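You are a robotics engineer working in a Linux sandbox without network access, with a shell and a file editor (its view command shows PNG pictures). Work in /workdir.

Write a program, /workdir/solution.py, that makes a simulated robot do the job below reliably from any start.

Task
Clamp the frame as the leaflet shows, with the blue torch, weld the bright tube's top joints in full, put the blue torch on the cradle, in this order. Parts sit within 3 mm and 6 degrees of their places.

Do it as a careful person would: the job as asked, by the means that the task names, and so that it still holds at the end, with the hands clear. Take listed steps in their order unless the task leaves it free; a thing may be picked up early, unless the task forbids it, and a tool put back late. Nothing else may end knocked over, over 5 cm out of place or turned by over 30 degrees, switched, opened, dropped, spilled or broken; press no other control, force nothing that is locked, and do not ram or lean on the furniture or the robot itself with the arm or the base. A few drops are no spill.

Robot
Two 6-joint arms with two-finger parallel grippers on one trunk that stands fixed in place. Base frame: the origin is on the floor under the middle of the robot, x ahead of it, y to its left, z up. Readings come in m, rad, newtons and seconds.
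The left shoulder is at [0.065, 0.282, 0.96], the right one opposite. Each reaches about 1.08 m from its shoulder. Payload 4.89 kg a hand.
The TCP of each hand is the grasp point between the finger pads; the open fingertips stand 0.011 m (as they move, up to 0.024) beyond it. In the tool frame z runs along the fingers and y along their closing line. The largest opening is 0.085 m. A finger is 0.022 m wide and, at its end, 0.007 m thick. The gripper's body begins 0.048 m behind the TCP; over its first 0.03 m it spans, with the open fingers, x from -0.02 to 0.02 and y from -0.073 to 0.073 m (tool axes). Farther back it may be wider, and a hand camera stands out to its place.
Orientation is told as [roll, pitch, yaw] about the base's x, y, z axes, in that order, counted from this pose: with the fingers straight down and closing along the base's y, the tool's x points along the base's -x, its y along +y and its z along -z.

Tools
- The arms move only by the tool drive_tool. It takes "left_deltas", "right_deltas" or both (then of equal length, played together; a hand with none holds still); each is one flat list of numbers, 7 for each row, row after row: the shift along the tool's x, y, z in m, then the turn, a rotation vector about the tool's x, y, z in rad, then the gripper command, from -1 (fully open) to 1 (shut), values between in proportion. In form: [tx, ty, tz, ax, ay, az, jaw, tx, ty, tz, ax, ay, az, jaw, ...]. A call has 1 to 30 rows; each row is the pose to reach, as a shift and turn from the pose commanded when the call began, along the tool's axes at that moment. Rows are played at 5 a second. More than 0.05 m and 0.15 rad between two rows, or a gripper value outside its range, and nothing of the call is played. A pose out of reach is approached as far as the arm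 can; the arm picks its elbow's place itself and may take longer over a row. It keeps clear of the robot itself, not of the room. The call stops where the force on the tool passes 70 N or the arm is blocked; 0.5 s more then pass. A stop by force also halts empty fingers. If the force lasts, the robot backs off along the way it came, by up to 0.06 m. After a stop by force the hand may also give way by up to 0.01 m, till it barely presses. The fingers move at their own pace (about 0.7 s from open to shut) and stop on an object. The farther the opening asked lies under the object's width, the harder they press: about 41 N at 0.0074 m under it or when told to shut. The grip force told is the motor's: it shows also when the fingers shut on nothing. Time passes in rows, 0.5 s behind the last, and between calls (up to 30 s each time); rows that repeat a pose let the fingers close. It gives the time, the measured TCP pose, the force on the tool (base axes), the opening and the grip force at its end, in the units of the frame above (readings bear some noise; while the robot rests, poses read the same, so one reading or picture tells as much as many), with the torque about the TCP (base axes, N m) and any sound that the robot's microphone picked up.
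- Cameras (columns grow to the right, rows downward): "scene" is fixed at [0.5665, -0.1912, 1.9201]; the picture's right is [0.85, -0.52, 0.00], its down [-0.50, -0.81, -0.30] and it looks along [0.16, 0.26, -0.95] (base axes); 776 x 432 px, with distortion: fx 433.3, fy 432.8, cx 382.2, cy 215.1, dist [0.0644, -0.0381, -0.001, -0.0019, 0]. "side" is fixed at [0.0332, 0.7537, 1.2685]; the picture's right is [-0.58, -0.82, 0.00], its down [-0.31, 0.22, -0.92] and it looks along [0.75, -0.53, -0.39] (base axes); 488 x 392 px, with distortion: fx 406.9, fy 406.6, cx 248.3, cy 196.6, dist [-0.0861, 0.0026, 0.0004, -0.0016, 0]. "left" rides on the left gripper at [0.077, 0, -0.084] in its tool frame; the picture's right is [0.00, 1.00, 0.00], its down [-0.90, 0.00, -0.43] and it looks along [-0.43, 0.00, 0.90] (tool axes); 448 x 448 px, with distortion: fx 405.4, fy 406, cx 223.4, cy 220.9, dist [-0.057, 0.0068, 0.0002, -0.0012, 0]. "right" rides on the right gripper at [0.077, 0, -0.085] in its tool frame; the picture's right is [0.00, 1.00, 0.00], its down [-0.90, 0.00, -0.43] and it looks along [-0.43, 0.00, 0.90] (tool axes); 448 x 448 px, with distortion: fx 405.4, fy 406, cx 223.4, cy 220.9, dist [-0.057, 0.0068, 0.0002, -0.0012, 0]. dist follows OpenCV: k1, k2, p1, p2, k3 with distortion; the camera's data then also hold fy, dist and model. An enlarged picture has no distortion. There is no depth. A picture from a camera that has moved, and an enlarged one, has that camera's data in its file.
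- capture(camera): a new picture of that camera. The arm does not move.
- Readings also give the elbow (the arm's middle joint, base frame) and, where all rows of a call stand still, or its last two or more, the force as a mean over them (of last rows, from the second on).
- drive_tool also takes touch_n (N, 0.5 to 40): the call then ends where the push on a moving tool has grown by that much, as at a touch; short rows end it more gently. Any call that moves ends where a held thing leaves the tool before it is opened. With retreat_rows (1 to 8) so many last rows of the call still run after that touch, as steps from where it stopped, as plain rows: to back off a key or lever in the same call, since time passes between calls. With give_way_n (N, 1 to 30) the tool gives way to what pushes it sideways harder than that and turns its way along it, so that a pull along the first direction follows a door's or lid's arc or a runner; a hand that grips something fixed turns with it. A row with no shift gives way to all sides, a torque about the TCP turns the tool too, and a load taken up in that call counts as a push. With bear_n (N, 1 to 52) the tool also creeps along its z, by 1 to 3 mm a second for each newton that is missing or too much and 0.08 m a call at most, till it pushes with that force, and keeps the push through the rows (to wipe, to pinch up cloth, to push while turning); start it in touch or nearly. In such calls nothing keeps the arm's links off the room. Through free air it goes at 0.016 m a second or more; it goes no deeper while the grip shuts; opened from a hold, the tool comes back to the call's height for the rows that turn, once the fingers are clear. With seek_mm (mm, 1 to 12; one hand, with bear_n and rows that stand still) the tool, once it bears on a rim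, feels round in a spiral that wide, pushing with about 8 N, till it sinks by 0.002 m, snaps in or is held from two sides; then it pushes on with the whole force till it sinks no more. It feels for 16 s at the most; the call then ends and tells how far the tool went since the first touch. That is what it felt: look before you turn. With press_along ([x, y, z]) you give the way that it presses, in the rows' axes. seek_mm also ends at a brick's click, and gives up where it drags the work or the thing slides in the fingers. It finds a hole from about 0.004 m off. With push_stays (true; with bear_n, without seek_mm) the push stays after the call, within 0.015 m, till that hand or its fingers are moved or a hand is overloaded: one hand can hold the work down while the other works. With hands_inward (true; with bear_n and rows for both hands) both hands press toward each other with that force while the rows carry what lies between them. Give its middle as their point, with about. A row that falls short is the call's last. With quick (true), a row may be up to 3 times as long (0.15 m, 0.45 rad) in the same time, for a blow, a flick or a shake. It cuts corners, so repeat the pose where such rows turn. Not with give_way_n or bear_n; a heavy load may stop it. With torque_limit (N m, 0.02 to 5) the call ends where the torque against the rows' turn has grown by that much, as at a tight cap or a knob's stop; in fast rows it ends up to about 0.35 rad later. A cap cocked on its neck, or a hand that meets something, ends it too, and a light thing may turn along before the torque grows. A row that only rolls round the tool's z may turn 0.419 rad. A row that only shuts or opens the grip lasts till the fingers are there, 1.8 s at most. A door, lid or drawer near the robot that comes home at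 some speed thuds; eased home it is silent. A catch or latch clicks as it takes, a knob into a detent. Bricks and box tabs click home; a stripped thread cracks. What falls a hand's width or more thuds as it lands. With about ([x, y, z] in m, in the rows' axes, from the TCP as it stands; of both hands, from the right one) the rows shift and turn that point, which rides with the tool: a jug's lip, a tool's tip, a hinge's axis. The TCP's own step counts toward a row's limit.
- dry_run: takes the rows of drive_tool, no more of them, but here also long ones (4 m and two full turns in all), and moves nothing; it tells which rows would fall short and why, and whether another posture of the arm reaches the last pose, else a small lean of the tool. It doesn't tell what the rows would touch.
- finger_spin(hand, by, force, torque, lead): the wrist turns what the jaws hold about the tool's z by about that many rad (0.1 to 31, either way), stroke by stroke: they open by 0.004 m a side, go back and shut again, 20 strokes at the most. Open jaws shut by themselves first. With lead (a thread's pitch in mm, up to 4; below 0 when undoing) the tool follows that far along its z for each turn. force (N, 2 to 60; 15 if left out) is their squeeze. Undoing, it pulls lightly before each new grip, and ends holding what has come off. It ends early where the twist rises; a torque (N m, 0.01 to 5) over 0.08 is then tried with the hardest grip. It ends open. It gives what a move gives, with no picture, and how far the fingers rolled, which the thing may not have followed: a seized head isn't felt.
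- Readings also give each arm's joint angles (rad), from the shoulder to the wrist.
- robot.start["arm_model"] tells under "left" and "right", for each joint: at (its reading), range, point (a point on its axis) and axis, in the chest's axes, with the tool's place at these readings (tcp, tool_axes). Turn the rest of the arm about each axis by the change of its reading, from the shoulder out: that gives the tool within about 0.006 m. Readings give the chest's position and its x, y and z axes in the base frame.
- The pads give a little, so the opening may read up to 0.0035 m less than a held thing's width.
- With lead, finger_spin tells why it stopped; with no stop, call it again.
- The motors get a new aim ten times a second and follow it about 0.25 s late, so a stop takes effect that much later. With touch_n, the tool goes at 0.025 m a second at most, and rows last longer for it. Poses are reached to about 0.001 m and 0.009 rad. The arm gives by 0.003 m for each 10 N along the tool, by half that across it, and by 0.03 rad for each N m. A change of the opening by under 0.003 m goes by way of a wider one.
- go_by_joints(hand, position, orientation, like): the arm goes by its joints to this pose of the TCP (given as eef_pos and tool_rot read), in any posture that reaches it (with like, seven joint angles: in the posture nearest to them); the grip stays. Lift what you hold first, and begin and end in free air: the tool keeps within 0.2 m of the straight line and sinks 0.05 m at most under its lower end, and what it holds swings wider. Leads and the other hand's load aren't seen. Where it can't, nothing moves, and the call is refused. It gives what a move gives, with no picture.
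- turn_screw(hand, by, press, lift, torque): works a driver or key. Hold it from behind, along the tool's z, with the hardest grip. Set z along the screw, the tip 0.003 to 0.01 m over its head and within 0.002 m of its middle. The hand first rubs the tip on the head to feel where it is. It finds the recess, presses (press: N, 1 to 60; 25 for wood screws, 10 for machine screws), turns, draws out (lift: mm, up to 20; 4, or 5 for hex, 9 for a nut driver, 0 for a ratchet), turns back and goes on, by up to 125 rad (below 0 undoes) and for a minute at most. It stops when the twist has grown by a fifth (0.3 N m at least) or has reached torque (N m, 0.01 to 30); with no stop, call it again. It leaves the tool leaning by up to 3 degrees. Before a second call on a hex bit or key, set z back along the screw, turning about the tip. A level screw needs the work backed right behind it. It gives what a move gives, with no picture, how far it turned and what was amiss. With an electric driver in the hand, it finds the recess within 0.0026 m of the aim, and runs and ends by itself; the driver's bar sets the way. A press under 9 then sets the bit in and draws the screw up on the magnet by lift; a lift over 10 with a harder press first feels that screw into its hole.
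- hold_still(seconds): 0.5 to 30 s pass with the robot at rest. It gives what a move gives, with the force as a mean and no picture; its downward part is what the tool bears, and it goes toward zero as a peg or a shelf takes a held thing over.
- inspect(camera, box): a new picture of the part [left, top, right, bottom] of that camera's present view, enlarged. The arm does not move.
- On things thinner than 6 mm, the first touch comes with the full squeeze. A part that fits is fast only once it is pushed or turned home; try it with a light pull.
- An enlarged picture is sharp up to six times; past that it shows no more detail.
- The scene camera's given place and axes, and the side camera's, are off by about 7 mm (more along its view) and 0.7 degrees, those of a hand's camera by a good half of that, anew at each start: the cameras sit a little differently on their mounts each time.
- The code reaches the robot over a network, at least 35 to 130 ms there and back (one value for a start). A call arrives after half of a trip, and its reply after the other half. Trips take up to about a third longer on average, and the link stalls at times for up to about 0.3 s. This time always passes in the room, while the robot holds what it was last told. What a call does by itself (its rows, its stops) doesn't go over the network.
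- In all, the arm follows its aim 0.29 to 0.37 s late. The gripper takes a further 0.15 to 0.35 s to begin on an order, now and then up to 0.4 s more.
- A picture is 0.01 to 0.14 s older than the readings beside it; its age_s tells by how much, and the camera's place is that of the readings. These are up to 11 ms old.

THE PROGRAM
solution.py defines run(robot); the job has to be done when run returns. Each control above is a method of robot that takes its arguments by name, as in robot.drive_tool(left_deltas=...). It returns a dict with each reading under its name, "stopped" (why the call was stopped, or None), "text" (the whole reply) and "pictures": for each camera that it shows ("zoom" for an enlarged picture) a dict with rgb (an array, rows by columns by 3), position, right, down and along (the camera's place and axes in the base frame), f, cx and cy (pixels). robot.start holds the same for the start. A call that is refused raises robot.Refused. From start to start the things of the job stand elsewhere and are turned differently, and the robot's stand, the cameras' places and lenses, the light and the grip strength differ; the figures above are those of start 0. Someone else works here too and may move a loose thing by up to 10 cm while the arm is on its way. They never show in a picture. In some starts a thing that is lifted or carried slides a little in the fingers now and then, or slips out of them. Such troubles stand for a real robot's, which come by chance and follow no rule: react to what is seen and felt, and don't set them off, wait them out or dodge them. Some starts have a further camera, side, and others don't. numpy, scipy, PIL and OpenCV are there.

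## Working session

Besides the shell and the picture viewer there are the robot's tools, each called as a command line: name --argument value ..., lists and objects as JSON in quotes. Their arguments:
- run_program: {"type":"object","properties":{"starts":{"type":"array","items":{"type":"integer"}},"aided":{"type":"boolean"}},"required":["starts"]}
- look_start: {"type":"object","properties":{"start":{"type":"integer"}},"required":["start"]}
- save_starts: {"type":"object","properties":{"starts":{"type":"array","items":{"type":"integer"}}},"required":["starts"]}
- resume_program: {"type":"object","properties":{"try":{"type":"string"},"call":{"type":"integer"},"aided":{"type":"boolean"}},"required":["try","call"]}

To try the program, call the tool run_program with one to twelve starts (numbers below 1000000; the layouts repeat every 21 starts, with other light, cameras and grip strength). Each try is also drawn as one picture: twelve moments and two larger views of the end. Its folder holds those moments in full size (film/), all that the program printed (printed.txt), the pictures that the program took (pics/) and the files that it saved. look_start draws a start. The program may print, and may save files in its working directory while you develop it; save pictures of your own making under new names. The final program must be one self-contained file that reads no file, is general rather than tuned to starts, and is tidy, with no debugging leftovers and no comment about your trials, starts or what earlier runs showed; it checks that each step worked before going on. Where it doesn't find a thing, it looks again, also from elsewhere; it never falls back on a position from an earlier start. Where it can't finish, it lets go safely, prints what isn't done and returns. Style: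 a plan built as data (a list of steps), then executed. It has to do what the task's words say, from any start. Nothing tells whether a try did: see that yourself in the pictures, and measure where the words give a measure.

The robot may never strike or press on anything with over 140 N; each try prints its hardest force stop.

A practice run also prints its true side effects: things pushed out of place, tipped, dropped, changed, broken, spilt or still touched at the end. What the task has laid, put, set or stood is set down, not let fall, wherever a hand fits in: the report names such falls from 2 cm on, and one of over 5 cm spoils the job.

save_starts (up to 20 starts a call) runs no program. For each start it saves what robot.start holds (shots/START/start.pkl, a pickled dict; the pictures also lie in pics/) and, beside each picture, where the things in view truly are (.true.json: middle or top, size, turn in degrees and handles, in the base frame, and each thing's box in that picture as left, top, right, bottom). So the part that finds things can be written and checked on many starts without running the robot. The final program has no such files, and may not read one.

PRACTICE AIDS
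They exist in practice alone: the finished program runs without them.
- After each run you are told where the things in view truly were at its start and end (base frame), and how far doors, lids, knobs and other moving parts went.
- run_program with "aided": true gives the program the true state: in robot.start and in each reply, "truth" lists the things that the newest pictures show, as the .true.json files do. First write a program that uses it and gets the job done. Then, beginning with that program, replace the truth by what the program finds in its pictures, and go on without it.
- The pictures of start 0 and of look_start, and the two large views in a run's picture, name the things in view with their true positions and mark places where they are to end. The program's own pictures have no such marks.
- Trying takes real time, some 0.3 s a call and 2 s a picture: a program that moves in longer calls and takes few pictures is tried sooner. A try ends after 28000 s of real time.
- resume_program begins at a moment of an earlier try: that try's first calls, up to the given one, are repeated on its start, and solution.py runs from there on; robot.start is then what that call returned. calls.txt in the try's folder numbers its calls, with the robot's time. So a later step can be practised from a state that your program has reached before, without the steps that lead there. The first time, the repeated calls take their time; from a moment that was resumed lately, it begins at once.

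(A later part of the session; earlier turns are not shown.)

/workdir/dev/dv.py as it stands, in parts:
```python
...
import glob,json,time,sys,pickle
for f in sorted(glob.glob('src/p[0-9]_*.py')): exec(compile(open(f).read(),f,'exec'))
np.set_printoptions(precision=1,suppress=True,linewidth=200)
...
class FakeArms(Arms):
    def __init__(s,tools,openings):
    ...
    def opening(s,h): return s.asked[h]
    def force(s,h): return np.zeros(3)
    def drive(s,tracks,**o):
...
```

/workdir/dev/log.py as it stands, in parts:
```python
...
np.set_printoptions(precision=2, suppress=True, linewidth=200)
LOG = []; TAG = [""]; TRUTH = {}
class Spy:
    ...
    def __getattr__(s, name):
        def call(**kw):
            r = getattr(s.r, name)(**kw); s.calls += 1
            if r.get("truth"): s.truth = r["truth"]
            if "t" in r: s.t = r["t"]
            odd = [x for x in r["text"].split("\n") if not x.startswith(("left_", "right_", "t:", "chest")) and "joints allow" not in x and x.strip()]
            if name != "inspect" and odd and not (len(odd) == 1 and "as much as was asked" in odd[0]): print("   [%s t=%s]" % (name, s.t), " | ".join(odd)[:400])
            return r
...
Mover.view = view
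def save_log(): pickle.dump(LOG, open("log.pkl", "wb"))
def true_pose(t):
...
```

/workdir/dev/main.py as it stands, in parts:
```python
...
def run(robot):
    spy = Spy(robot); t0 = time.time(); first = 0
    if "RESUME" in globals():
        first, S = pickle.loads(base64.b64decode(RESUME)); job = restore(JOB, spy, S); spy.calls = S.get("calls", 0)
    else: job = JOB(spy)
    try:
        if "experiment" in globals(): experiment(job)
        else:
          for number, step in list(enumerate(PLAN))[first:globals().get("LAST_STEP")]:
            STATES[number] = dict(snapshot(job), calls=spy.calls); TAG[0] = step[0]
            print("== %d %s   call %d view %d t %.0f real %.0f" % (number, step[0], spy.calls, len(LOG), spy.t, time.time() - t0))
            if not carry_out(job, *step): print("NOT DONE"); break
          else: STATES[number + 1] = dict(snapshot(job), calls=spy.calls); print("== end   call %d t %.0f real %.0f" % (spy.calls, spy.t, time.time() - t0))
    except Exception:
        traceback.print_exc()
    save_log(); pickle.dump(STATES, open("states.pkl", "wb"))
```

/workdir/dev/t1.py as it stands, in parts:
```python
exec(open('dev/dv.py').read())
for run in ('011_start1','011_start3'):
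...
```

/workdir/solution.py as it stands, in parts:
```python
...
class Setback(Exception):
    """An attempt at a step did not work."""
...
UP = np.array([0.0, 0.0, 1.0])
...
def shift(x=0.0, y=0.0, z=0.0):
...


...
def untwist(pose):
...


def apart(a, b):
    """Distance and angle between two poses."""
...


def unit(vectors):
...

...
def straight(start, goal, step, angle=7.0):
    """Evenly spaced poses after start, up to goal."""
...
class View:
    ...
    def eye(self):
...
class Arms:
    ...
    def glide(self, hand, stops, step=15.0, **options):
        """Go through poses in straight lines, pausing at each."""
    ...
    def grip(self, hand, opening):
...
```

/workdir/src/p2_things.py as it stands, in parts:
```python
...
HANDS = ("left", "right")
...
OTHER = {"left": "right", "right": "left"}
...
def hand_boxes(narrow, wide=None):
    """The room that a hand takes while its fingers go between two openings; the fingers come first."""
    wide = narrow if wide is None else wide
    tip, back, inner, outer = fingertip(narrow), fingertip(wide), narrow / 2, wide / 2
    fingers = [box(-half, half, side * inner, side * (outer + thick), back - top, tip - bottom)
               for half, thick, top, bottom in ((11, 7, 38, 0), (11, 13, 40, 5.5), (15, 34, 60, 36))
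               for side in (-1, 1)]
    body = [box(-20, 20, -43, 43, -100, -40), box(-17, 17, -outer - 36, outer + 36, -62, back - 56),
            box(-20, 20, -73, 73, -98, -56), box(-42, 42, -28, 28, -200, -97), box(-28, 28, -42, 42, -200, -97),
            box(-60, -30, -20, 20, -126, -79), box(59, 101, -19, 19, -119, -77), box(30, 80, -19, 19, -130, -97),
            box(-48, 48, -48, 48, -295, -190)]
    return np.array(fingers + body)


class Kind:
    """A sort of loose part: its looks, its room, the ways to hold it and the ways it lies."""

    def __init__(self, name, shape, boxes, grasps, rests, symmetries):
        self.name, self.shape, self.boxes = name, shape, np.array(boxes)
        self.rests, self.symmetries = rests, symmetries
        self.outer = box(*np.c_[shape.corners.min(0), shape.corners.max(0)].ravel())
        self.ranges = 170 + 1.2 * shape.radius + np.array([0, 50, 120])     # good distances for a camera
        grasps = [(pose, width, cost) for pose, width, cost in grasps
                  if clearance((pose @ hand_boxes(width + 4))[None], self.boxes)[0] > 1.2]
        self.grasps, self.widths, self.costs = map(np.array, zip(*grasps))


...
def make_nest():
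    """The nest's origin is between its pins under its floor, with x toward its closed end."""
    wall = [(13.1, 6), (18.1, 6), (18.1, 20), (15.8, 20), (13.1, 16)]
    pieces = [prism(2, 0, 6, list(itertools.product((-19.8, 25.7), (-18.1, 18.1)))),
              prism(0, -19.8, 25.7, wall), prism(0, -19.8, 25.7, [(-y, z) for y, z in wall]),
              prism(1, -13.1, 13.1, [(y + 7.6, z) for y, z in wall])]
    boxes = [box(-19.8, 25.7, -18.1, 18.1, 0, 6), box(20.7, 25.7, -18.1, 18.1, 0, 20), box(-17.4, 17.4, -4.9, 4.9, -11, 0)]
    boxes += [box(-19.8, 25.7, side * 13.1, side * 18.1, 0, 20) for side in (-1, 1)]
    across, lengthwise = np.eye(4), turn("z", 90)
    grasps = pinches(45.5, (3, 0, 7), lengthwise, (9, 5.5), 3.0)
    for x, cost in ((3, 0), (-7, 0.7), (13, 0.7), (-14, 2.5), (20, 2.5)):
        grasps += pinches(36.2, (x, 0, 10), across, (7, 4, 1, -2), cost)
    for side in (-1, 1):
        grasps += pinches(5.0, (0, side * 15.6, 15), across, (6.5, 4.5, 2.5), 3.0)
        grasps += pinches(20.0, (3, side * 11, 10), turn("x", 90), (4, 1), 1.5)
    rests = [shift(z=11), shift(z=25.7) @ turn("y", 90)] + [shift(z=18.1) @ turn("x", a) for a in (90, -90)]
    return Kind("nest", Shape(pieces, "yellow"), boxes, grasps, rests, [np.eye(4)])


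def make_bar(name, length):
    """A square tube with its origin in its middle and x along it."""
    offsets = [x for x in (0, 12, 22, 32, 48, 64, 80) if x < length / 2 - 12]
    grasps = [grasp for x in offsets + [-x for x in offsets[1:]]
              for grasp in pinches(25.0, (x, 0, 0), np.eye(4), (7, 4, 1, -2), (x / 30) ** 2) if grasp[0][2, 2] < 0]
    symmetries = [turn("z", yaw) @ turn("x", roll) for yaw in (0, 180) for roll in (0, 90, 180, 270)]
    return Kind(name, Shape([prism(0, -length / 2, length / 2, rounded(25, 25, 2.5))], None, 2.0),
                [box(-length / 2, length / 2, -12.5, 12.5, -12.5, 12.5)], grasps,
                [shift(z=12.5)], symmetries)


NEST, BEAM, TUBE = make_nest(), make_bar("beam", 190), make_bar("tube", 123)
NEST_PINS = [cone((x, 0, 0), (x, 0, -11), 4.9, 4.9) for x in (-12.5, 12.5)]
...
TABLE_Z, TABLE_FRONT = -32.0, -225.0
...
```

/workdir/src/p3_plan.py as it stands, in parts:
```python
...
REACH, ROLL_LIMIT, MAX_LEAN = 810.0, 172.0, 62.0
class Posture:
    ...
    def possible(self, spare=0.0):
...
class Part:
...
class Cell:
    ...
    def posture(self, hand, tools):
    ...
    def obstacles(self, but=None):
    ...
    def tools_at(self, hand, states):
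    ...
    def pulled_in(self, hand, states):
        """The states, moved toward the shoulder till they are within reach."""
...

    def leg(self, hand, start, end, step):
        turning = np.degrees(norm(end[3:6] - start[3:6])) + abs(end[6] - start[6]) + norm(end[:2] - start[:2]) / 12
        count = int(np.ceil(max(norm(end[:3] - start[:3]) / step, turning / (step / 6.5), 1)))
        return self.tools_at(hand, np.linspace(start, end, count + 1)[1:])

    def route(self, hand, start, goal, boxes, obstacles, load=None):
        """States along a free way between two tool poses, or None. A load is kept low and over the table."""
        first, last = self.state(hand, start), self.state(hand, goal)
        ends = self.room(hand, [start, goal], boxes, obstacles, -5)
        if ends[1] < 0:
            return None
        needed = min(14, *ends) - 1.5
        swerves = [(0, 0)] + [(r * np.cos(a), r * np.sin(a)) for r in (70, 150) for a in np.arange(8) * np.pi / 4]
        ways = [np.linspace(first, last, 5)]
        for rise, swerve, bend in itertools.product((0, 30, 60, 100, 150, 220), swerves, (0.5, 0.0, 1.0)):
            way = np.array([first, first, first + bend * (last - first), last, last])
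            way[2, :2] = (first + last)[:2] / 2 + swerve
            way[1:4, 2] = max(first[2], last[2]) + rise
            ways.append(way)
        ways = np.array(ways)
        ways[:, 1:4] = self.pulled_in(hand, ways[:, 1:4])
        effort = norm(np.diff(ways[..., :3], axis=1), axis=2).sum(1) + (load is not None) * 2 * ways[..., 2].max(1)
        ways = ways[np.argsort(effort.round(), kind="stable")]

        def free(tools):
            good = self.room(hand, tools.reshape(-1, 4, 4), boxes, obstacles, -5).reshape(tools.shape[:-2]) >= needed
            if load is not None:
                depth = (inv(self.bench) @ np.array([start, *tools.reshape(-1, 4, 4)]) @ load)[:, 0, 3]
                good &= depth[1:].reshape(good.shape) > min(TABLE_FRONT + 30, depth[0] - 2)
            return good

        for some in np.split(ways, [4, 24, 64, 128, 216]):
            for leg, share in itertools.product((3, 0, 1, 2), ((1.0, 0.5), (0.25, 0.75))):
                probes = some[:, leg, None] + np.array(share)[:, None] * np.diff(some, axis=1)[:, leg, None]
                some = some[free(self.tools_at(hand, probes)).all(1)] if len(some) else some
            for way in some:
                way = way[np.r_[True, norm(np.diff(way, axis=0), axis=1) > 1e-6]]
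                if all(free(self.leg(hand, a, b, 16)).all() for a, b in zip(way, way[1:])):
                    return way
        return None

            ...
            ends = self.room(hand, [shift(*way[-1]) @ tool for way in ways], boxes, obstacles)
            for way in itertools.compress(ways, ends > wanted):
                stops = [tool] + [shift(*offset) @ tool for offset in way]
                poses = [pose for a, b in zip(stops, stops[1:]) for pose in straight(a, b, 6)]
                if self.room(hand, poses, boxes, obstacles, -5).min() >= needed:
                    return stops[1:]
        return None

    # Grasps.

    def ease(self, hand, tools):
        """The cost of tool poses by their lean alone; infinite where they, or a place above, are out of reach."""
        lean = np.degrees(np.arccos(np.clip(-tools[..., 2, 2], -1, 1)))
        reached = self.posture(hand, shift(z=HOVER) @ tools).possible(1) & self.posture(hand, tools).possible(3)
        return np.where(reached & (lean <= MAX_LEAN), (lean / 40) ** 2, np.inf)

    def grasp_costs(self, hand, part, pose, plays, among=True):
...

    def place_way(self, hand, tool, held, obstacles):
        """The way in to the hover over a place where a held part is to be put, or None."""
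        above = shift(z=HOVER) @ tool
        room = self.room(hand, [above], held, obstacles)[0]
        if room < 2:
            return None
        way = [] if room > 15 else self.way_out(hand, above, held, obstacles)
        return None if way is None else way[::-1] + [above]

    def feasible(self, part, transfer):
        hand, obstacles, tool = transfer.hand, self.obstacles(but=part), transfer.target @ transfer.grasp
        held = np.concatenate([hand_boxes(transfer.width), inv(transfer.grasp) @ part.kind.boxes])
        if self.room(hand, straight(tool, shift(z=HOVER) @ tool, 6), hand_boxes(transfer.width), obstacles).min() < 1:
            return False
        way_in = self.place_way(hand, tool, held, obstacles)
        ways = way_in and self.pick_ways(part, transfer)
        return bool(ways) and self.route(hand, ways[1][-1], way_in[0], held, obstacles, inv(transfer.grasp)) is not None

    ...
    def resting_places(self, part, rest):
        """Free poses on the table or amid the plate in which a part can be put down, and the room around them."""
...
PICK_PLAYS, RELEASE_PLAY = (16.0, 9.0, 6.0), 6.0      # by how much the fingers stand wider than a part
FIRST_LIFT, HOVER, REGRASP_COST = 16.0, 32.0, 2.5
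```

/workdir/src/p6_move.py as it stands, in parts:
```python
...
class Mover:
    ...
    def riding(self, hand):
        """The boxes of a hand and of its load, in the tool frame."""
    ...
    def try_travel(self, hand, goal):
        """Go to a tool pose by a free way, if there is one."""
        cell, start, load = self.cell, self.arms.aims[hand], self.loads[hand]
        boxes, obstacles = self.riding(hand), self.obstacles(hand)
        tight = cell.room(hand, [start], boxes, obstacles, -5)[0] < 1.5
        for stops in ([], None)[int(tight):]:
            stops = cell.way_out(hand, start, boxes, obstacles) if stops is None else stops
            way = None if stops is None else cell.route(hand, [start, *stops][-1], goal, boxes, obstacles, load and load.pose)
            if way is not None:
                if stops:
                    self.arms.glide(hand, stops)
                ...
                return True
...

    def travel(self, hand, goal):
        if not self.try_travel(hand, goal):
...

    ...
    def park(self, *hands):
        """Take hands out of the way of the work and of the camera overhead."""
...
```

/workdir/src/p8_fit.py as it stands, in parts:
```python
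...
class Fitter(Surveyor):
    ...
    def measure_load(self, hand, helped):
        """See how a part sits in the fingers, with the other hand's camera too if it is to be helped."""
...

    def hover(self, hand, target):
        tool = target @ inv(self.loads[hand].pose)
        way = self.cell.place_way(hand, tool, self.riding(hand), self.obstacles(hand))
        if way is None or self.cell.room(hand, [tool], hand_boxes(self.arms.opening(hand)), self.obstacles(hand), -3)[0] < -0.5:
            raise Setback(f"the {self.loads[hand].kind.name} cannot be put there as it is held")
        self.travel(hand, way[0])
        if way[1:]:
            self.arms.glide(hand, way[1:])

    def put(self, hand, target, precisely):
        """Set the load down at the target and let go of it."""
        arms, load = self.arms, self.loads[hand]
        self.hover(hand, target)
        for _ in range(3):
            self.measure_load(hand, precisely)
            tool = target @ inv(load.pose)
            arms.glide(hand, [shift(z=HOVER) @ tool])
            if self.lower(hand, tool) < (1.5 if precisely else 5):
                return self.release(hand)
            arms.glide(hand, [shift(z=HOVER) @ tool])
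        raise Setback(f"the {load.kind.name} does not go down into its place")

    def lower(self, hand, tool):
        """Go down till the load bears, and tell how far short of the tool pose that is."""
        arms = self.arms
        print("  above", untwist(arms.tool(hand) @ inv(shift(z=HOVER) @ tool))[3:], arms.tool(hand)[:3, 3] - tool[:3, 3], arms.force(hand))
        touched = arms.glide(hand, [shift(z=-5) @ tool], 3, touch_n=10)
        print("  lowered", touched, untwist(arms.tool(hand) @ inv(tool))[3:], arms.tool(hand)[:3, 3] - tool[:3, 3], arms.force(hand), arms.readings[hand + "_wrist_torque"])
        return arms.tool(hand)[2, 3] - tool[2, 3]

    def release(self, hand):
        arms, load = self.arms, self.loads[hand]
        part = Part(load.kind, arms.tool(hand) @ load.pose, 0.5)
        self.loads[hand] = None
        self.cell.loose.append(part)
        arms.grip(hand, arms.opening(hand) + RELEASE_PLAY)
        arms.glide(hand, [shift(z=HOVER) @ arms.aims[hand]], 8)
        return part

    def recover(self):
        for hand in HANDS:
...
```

```bash
cd /workdir; sed -i -E 's/^( *)print\("(  |calibration)/\1trace("\2/' src/p7_survey.py src/p8_fit.py
cat > build.sh <<'EOF'
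#!/bin/bash
# usage: build.sh            -> final program (trace lines stripped)
#        build.sh files...   -> dev program
cd /workdir
if [ $# -eq 0 ]; then cat src/p[0-9]*_*.py | grep -vE '^ *trace\(' > solution.py; else cat src/p[0-9]*_*.py "$@" > solution.py; fi
python3 -c "import solution"
EOF
python3 - <<'EOF'
p='dev/log.py'; s=open(p).read()
s=s.replace('LOG = [];','''import builtins
TRACE = []
def trace(*a): TRACE.append(" ".join(str(round(x, 2) if isinstance(x, float) else x) for x in a))
def print(*a): trace(*a); builtins.print(*a)
LOG = [];''').replace('def save_log(): ','def save_log(): open("trace.txt", "w").write("\\n".join(TRACE) + "\\n"); ')
s=s.replace('odd[0]): print(','odd[0]): trace(')
open(p,'w').write(s)
p='dev/main.py'; s=open(p).read()
s=s.replace('print("== %d','trace("== %d').replace('traceback.print_exc()','trace(traceback.format_exc()); builtins.print(traceback.format_exc()[-300:])')
open(p,'w').write(s)
p='dev/dv.py'; s=open(p).read()
s=s.replace("for f in sorted(glob.glob('src/p[0-9]_*.py'))","trace=lambda *a: print(*[round(x,2) if isinstance(x,float) else x for x in a])\nfor f in sorted(glob.glob('src/p[0-9]*_*.py'))")
open(p,'w').write(s)

p='src/p3_plan.py'; s=open(p).read()
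a=s.index('    def leg('); b=s.index('    # Grasps.')
s=s[:a]+'''    def leg(self, hand, start, end, step):
        """Tool poses after one state, up to another, at most a step and a matching turn apart."""
        probes = self.tools_at(hand, np.linspace(start, end, 13))
        turning = 12 * np.degrees(norm(np.diff(probes[:, :3, :3], axis=0), axis=(1, 2)).max() / np.sqrt(2))
        count = int(np.ceil(max(norm(end[:3] - start[:3]), 6 * turning, 1) / step))
        return self.tools_at(hand, np.linspace(start, end, count + 1)[1:])

    def route(self, hand, start, goal, boxes, obstacles, load=None):
        """States along a free way between two tool poses, or None. A load is kept low and over the table."""
        first, last = self.state(hand, start), self.state(hand, goal)
        ends = self.room(hand, [start, goal], boxes, obstacles, -5)
        if ends[1] < 0:
            return None
        swerves = [(0, 0)] + [(r * np.cos(a), r * np.sin(a)) for r in (70, 150) for a in np.arange(8) * np.pi / 4]
        ways = [np.linspace(first, last, 5)]
        for rise, swerve, bend in itertools.product((0, 30, 60, 100, 150, 220), swerves, (0.5, 0.0, 1.0)):
            way = np.array([first, first, first + bend * (last - first), last, last])
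            way[2, :2] = (first + last)[:2] / 2 + swerve
            way[1:4, 2] = max(first[2], last[2]) + rise
            ways.append(way)
        ways = np.array(ways)
        ways[1:, 1:4] = self.pulled_in(hand, ways[1:, 1:4])
        effort = norm(np.diff(ways[..., :3], axis=1), axis=2).sum(1) + (load is not None) * 2 * ways[..., 2].max(1)
        ways = ways[np.argsort(effort.round(), kind="stable")]

        def free(tools, margin):
            flat = tools.reshape(-1, 4, 4)
            good = self.room(hand, flat, boxes, obstacles, -5) >= np.min(
                [np.minimum(max(room, 1) - 1.5 + np.maximum(norm(flat[:, :3, 3] - end[:3], axis=1) - 40, 0) / 4, margin)
                 for room, end in zip(ends, (first, last))], axis=0)
            if load is not None:
                depth = (inv(self.bench) @ np.array([start, *flat]) @ load)[:, 0, 3]
                good &= depth[1:] > min(TABLE_FRONT + 30, depth[0] - 2)
            return good.reshape(tools.shape[:-2])

        for margin, some in itertools.product((12, 4), np.split(ways, [4, 24, 64, 128, 216])):
            for leg, share in itertools.product((3, 0, 1, 2), ((1.0, 0.5), (0.25, 0.75))):
                probes = some[:, leg, None] + np.array(share)[:, None] * np.diff(some, axis=1)[:, leg, None]
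                some = some[free(self.tools_at(hand, probes), margin).all(1)] if len(some) else some
            for way in some:
                bends = norm(np.diff(way, 2, axis=0), axis=1) > 1e-6
                way = way[np.r_[True, bends & (norm(np.diff(way[:-1], axis=0), axis=1) > 1e-6), True]]
                if all(free(self.leg(hand, a, b, 14), margin).all() for a, b in zip(way, way[1:])):
                    return way
        return None

    def way_out(self, hand, tool, boxes, obstacles, or_stay=False):
        """Tool poses that lead in straight lines to a place with room around and above it, or None."""
        back = -tool[:3, 2]
        ways = [[0 * UP]] * or_stay + [[length * way] for length in (45, 80, 130) for way in (UP, back, unit(back + UP))]
        for length, angle in itertools.product((45, 90, 140), np.radians(np.arange(0, 360, 30))):
            aside = length * np.array([np.cos(angle), np.sin(angle), 0])
            ways += [[aside, aside + 45 * UP], [aside]]
        needed = min(4, self.room(hand, [tool], boxes, obstacles, -5)[0] - 0.3)
        ends = np.array([shift(*way[-1]) @ tool for way in ways])
        rooms = self.room(hand, ends, boxes, obstacles)
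        for wanted in (12, 6):
            for way, end in itertools.compress(zip(ways, ends), rooms > wanted):
                stops = [tool] + [shift(*offset) @ tool for offset in way if offset.any()]
                poses = [pose for a, b in zip(stops, stops[1:]) for pose in straight(a, b, 6)]
                state = self.state(hand, end)
                column = self.leg(hand, state, self.pulled_in(hand, state + (0, 0, 150, 0, 0, 0, 0)), 14)
                if (self.room(hand, [end, *poses], boxes, obstacles, -5).min() >= needed
                        and self.room(hand, column, boxes, obstacles, -5).min() > wanted - 1):
                    return stops[1:]
        return None

'''+s[b:]
s=s.replace('''        """The cost of tool poses by their lean alone; infinite where they, or a place above, are out of reach."""
        lean = np.degrees(np.arccos(np.clip(-tools[..., 2, 2], -1, 1)))
        reached = self.posture(hand, shift(z=HOVER) @ tools).possible(1) & self.posture(hand, tools).possible(3)
        return np.where(reached & (lean <= MAX_LEAN), (lean / 40) ** 2, np.inf)
''','''        """The cost of tool poses by lean and stretch; infinite where they, or a place above, are out of reach."""
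        lean = np.degrees(np.arccos(np.clip(-tools[..., 2, 2], -1, 1)))
        above = self.posture(hand, shift(z=HOVER) @ tools)
        reached = above.possible(4) & self.posture(hand, tools).possible(4) & (lean <= MAX_LEAN)
        return np.where(reached, (lean / 40) ** 2 + np.maximum(above.stretch - REACH + 45, 0) / 50, np.inf)
''')
s=s.replace('''        room = self.room(hand, [above], held, obstacles)[0]
        if room < 2:
            return None
        way = [] if room > 15 else self.way_out(hand, above, held, obstacles)
''','''        fingers = self.room(hand, straight(above, tool, 6), held[:HAND_BOXES], obstacles, -3).min()
        if fingers < least or self.room(hand, [above], held, obstacles, -3)[0] < least:
            return None
        way = self.way_out(hand, above, held, obstacles, or_stay=True)
''').replace("def place_way(self, hand, tool, held, obstacles):","def place_way(self, hand, tool, held, obstacles, least):")
s=s.replace('''        if self.room(hand, straight(tool, shift(z=HOVER) @ tool, 6), hand_boxes(transfer.width), obstacles).min() < 1:
            return False
        way_in = self.place_way(hand, tool, held, obstacles)
''','''        way_in = self.place_way(hand, tool, held, obstacles, 1.2)
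''')
open(p,'w').write(s)
p='src/p2_things.py'; s=open(p).read()
s=s.replace('''    return np.array(fingers + body)

''','''    return np.array(fingers + body)


HAND_BOXES = len(hand_boxes(0))

''')
open(p,'w').write(s)

p='src/p6_move.py'; s=open(p).read()
a=s.index('        tight = cell.room'); b=s.index('    def travel(')
s=s[:a]+'''        stops = cell.way_out(hand, start, boxes, obstacles, or_stay=True) or []
        way = cell.route(hand, [start, *stops][-1], goal, boxes, obstacles, load and load.pose)
        if way is None:
            return False
        if stops:
            self.arms.glide(hand, stops)
        track = []
        for a, b in zip(way, way[1:]):
            roomy = cell.room(hand, cell.leg(hand, a, b, 20), boxes, obstacles, -5).min() > 11
            leg = cell.leg(hand, a, b, 22 if not roomy else 32 if load else 44)
            track += [*leg, leg[-1], leg[-1]]
        self.arms.drive({hand: track[:-1]})
        return True

'''+s[b:]
open(p,'w').write(s)

p='src/p8_fit.py'; s=open(p).read()
a=s.index('    def hover(')
s=s[:a]+'''    def hover(self, hand, target):
        """Hold the load over a target; tells whether that can be done as it sits in the fingers."""
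        tool = target @ inv(self.loads[hand].pose)
        way = self.cell.place_way(hand, tool, self.riding(hand), self.obstacles(hand), 0.0)
        if way is None:
            return False
        if np.any(np.greater(apart(self.arms.aims[hand], way[-1]), (14, 12))):
            if not self.try_travel(hand, way[0]):
                return False
            way = way[1:]
        if way:
            self.arms.glide(hand, way[-1:] if len(way) > 2 else way)
        return True

    def put(self, hand, target, precisely):
        """Set the load down at the target and let go of it."""
        arms, load = self.arms, self.loads[hand]
        for _ in range(3):
            if not self.hover(hand, target):
                break
            self.measure_load(hand, precisely)
            if not self.hover(hand, target):
                break
            tool = target @ inv(load.pose)
            if self.lower(hand, tool, load.kind.entry) < (1.5 if precisely else 5):
                return self.release(hand)
            arms.glide(hand, [shift(z=HOVER) @ tool])
        raise Setback(f"the {load.kind.name} cannot be put in its place as it is held")

    def lower(self, hand, tool, entry):
        """Go down till the load bears, and tell how far short of the tool pose that is."""
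        arms = self.arms
        arms.glide(hand, [shift(z=entry) @ tool], 6)
        trace("  above", untwist(arms.tool(hand) @ inv(tool))[3:], arms.tool(hand)[:3, 3] - tool[:3, 3], arms.force(hand))
        arms.aims[hand] = arms.tool(hand)
        touched = arms.glide(hand, [shift(z=-6) @ tool], 3, touch_n=9)
        trace("  lowered", touched, untwist(arms.tool(hand) @ inv(tool))[3:], arms.tool(hand)[:3, 3] - tool[:3, 3], arms.force(hand), arms.readings[hand + "_wrist_torque"])
        if not touched:
            arms.glide(hand, [arms.tool(hand)])
        return arms.tool(hand)[2, 3] - tool[2, 3]

    def release(self, hand):
        arms, load = self.arms, self.loads[hand]
        part = Part(load.kind, arms.tool(hand) @ load.pose, 0.5)
        self.loads[hand] = None
        self.cell.loose.append(part)
        arms.grip(hand, arms.opening(hand) + RELEASE_PLAY)
        arms.glide(hand, [shift(z=HOVER) @ arms.aims[hand]], 8)
        return part

    def put_aside(self, hand):
        """Set the load down at a free place that suits the way it is held."""
        cell, load = self.cell, self.loads[hand]
        self.park(OTHER[hand])
        for rest in load.kind.rests:
            places, room = cell.resting_places(load, rest)
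            places = np.concatenate([places @ symmetry for symmetry in load.kind.symmetries])
            tools = places @ inv(load.pose)
            costs = (cell.ease(hand, tools) - np.tile(room, len(load.kind.symmetries)) / 25
                     + norm(tools[:, :3, 3] - self.arms.aims[hand][:3, 3], axis=1) / 300
                     + np.abs(cell.posture(hand, tools).roll) / 200)
            for index in np.argsort(costs)[:60:5]:
                if np.isfinite(costs[index]) and self.hover(hand, places[index]):
                    self.lower(hand, shift(z=-8) @ tools[index], HOVER)
                    self.release(hand)
                    return
        raise Setback(f"no place to put the {load.kind.name} down")

    def recover(self):
        """After a setback: leave both hands empty."""
        for hand in HANDS:
            if self.loads[hand] and self.arms.opening(hand) < 2:
                self.loads[hand] = None
            if self.loads[hand]:
                self.put_aside(hand)
'''
open(p,'w').write(s)
p='src/p2_things.py'; s=open(p).read()
s=s.replace("def __init__(self, name, shape, boxes, grasps, rests, symmetries):","def __init__(self, name, shape, boxes, grasps, rests, symmetries, entry):")
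s=s.replace("        self.rests, self.symmetries = rests, symmetries\n","        self.rests, self.symmetries = rests, symmetries\n        self.entry = entry      # a height over its place at which it is still clear of the fixture\n")
s=s.replace("rests, [np.eye(4)])","rests, [np.eye(4)], 15)").replace("def make_bar(name, length):","def make_bar(name, length, entry):").replace("[shift(z=12.5)], symmetries)","[shift(z=12.5)], symmetries, entry)")
s=s.replace('make_bar("beam", 190), make_bar("tube", 123)','make_bar("beam", 190, 18), make_bar("tube", 123, 27)')
open(p,'w').write(s)
EOF
python3 dev/t1.py; sed -i 's/p\[1-3\]_/p[1-3]_/' dev/t_plan.py; timeout 500 python3 -u dev/t_plan.py 0 2 4 6 | cut -c1-170
```

```text
011_start1
left [848.7 125.  843.6  -0.2  -0.   -1.  -10.8] 785.200187920269 [9.7] [9.7]
right [785.8  19.  948.7   0.3   0.4  -0.9 -39.3] 659.1433448064128 [16.] [16.]
left [ 400.   550.  1049.9   -0.    -0.    -1.    42.5]
right [ 400.  -550.  1049.9   -0.    -0.    -1.   -42.5]
011_start3
left [767.5 -76.  839.2  -0.   -0.   -1.  154. ] 764.4478907889479 [16.] [16.]
right [687.  -73.  876.7   0.7  -0.   -0.7  17.3] 484.2874141563171 [16.] [16.]
left [ 399.8  549.9 1049.9   -0.    -0.    -1.    42.5]
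right [ 399.8 -550.1 1049.9   -0.    -0.    -1.   -42.5]
[ 857.2 -190.3  867.2   -0.2    0.1   -1.    63.2] [array([ 778. , -188.3,  854.4,    0.5,    0.1,   -0.9,   -7. ])] 534.3194665794919
[16. 16.] True
== start 0
nest [-161.   206.   -10.5] -> [-14.   0.  11.] left STAGE skew 0 cost 0.5 w 36/52 tip [3. 0. 6.] lean 0 0 roll 1 47 1.7s
nest [-15.5   2.6  21. ] -> [75. 75.  0.] left final skew 0 cost 2.0 w 36/52 tip [ 3.  0. 12.] lean 0 0 roll -133 -7 0.3s
nest [ -74.  -278.   -10.5] -> [-150. -280.  -21.] right STAGE skew 0 cost 0.4 w 36/52 tip [1.8 0.  3.1] lean 10 10 roll 25 -85 2.5s
nest [-150.  -282.9  -11. ] -> [ 75. -75.   0.] left final skew 0 cost 2.5 w 36/52 tip [3.7 0.  6.1] lean 10 10 roll -123 163 0.7s
nest [-211.2   36.   -13.6] -> [-75.  75.   0.] left final skew 0 cost 1.8 w 36/52 tip [3. 0. 9.] lean 36 0 roll -115 -9 0.4s
nest [-174.   274.   -10.5] -> [-75. -75.   0.] left final skew 0 cost 0.6 w 36/52 tip [2.3 0.  6.1] lean 10 10 roll 13 -21 0.5s
beam [-12.  352.  -19.5] -> [  0.  -75.   18.5] left final skew 0 cost 1.8 w 25/41 tip [-12.   0.  -1.] lean 0 0 roll 39 -18 1.0s
beam [ 70.  482.  -19.5] -> [ 0.  75.  18.5] left final skew 0 cost 1.5 w 25/41 tip [-12.   0.  -1.] lean 0 0 roll 11 -8 0.6s
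tube [-168.   394.   -19.5] -> [25.   0.  18.5] left final skew 0 cost 0.1 w 25/41 tip [ 0.  0. -7.] lean 0 0 roll -95 -103 1.1s
== start 2
nest [ 141.  -153.   -10.5] -> [-150.  240.  -21.] right STAGE skew 0 cost 5.0 w 5/15 tip [-1.2 15.6 12.8] lean 30 30 roll -22 2 3.1s
nest [-152.6  238.5  -11. ] -> [75. 75.  0.] left final skew 0 cost 5.4 w 5/15 tip [  1.2 -15.6  12.8] lean 30 30 roll 152 -17 1.9s
nest [  14.  -260.   -10.5] -> [ -50. -440.  -21.] right STAGE skew 0 cost 0.2 w 36/52 tip [3. 0. 3.] lean 0 0 roll 8 75 1.6s
nest [ -50.  -437.1  -11. ] -> [ 75. -75.   0.] right final skew 0 cost 2.6 w 36/52 tip [-6.3  0.   6.1] lean 10 10 roll 71 -170 0.4s
nest [-215.2   68.   -13.6] -> [-75.  75.   0.] right final skew 0 cost 1.6 w 36/52 tip [2.3 0.  6.1] lean 35 10 roll -80 23 0.3s
nest [ -76.  -296.   -10.5] -> [-75. -75.   0.] right final skew 0 cost 2.3 w 36/52 tip [12.7  0.   9.1] lean 20 20 roll -142 13 0.3s
beam [ 17.  297.  -19.5] -> [  0.  -75.   18.5] left final skew 0 cost 4.3 w 25/41 tip [33.3  0.   1.5] lean 40 40 roll 11 -25 1.7s
beam [ 55.  372.  -19.5] -> [ 0.  75.  18.5] left final skew 0 cost 3.1 w 25/41 tip [21.7  0.   2. ] lean 10 10 roll 1 -17 1.9s
tube [ 51.  471.  -19.5] -> [-150.   320.   -19.5] left STAGE skew 0 cost 0.4 w 25/41 tip [-12.   0.  -7.] lean 0 0 roll 9 -62 2.7s
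tube [-150.   320.   -19.5] -> [25.   0.  18.5] right final skew 0 cost 1.9 w 25/41 tip [-10.6   0.   -3.8] lean 20 20 roll -24 -81 0.6s
== start 4
nest [177.  -35.  -10.5] -> [-14.   0.  11.] right STAGE skew 22 cost 7.4 w 36/52 tip [13.3  0.  12. ] lean 24 10 roll 117 72 1.9s
nest [-12.5  -2.6  21. ] -> [75. 75.  0.] left final skew 0 cost 2.0 w 36/52 tip [3.7 0.  6.1] lean 10 10 roll -142 163 0.5s
nest [-217.2 -115.   -13.6] -> [ 75. -75.   0.] right final skew 0 cost 2.3 w 36/52 tip [3.7 0.  6.1] lean 34 10 roll 80 -169 0.5s
nest [-169.   132.    -9.5] -> [-75.  75.   0.] right final skew 0 cost 0.7 w 36/52 tip [2.3 0.  6.1] lean 10 10 roll -63 24 0.3s
nest [-126.  -340.   -10.5] -> [-75. -75.   0.] right final skew 0 cost 0.9 w 36/52 tip [2.3 0.  6.1] lean 10 10 roll 8 -167 0.3s
beam NONE [-14.  192.  -19.5] 5.3
  shove ('left', array([706.8, 142. , 777.1,   0.2,   0. ,  -1. , 167. ]), array([73.,  0.,  0.])) 16.7
beam [193.  251.  -19.5] -> [ 50.  320.  -19.5] left STAGE skew 22 cost 5.9 w 25/41 tip [ 0.  0. -1.] lean 22 0 roll -99 59 4.1s
beam [ 50.  320.  -19.5] -> [ 0.  75.  18.5] left final skew 0 cost 1.9 w 25/41 tip [12.  0. -1.] lean 0 0 roll 58 -18 0.9s
tube [-155.   242.   -19.5] -> [25.   0.  18.5] right final skew 0 cost 0.6 w 25/41 tip [-1.2  0.  -6.9] lean 10 10 roll 28 -77 0.6s
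== start 6
nest [-54.  203.  -10.5] -> [-14.   0.  11.] left STAGE skew 0 cost 2.0 w 36/52 tip [9.5 0.  3.9] lean 30 30 roll 50 -14 3.6s
nest [-17.   0.  21.] -> [75. 75.  0.] left final skew 0 cost 2.1 w 36/52 tip [ 3.  0. 12.] lean 0 0 roll 167 -7 0.2s
nest [ -13.  -211.   -10.5] -> [-14.   0.  11.] right STAGE skew 0 cost 5.4 w 36/45 tip [19.3  0.   6.1] lean 10 10 roll 7 144 3.4s
nest [-15.5  -2.6  21. ] -> [ 75. -75.   0.] left final skew 0 cost 2.3 w 36/52 tip [3.7 0.  6.1] lean 10 10 roll -70 163 0.3s
nest [ 32.  307.  -10.5] -> [-150.  240.  -21.] left STAGE skew 0 cost 1.1 w 36/52 tip [-7.  0.  3.] lean 0 0 roll -8 -86 5.4s
nest [-150.   242.9  -11. ] -> [-75.  75.   0.] left final skew 0 cost 0.8 w 36/52 tip [2.3 0.  6.1] lean 10 10 roll 99 -9 0.3s
nest [ -64.  -286.   -10.5] -> [-75. -75.   0.] right final skew 0 cost 0.8 w 36/52 tip [2.3 0.  6.1] lean 10 10 roll -92 24 0.4s
beam [-55.  386.  -19.5] -> [  0.  -75.   18.5] left final skew 0 cost 1.8 w 25/41 tip [-12.   0.  -1.] lean 0 0 roll 32 -18 1.1s
beam [ 70.  480.  -19.5] -> [ 0.  75.  18.5] left final skew 0 cost 1.5 w 25/41 tip [-12.   0.  -1.] lean 0 0 roll 10 -8 0.5s
tube [-100.   309.   -19.5] -> [25.   0.  18.5] left final skew 0 cost 0.3 w 25/41 tip [ 0.  0. -7.] lean 0 0 roll 5 77 0.7s
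```

```bash
cd /workdir; ls; ls src dev runs; wc -l src/*; cat build.sh
```

```text
build.sh
dev
m1.png
m2.png
pics
runs
shots
solution.py
src
start0
tools_montage.py
dev:
a1.py
a2.py
a3.py
a4.py
a5.py
a6.py
c1.py
c2.py
dry_rows.pkl
dv.py
e1.py
e2.py
e3.py
e4.py
e5.py
e6.py
lib0.py
log.py
main.py
meas.py
obs9.pkl
t1.py
t_cal.py
t_ch.py
t_dbg.py
t_dry.py
t_dry2.py
t_ex.py
t_lf.py
t_ov.py
t_plan.py
t_prof.py
t_sv.py

runs:
001_start0
003_start3
004_start9
005_start9
006_start9
007_start9
008_start9
009_start0
009_start2
009_start4
009_start6
010_start0
010_start1
011_start0
011_start1
011_start3
011_start9

src:
p1_geom.py
p2_things.py
p3_plan.py
p4_vision.py
p5_robot.py
p6_move.py
p7_survey.py
p8_fit.py
p9_plan.py
  233 src/p1_geom.py
  130 src/p2_things.py
  378 src/p3_plan.py
  386 src/p4_vision.py
   89 src/p5_robot.py
   75 src/p6_move.py
  155 src/p7_survey.py
  186 src/p8_fit.py
   35 src/p9_plan.py
 1667 total
#!/bin/bash
# usage: build.sh            -> final program (trace lines stripped)
#        build.sh files...   -> dev program
cd /workdir
if [ $# -eq 0 ]; then cat src/p[0-9]*_*.py | grep -vE '^ *trace\(' > solution.py; else cat src/p[0-9]*_*.py "$@" > solution.py; fi
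python3 -c "import solution"
```

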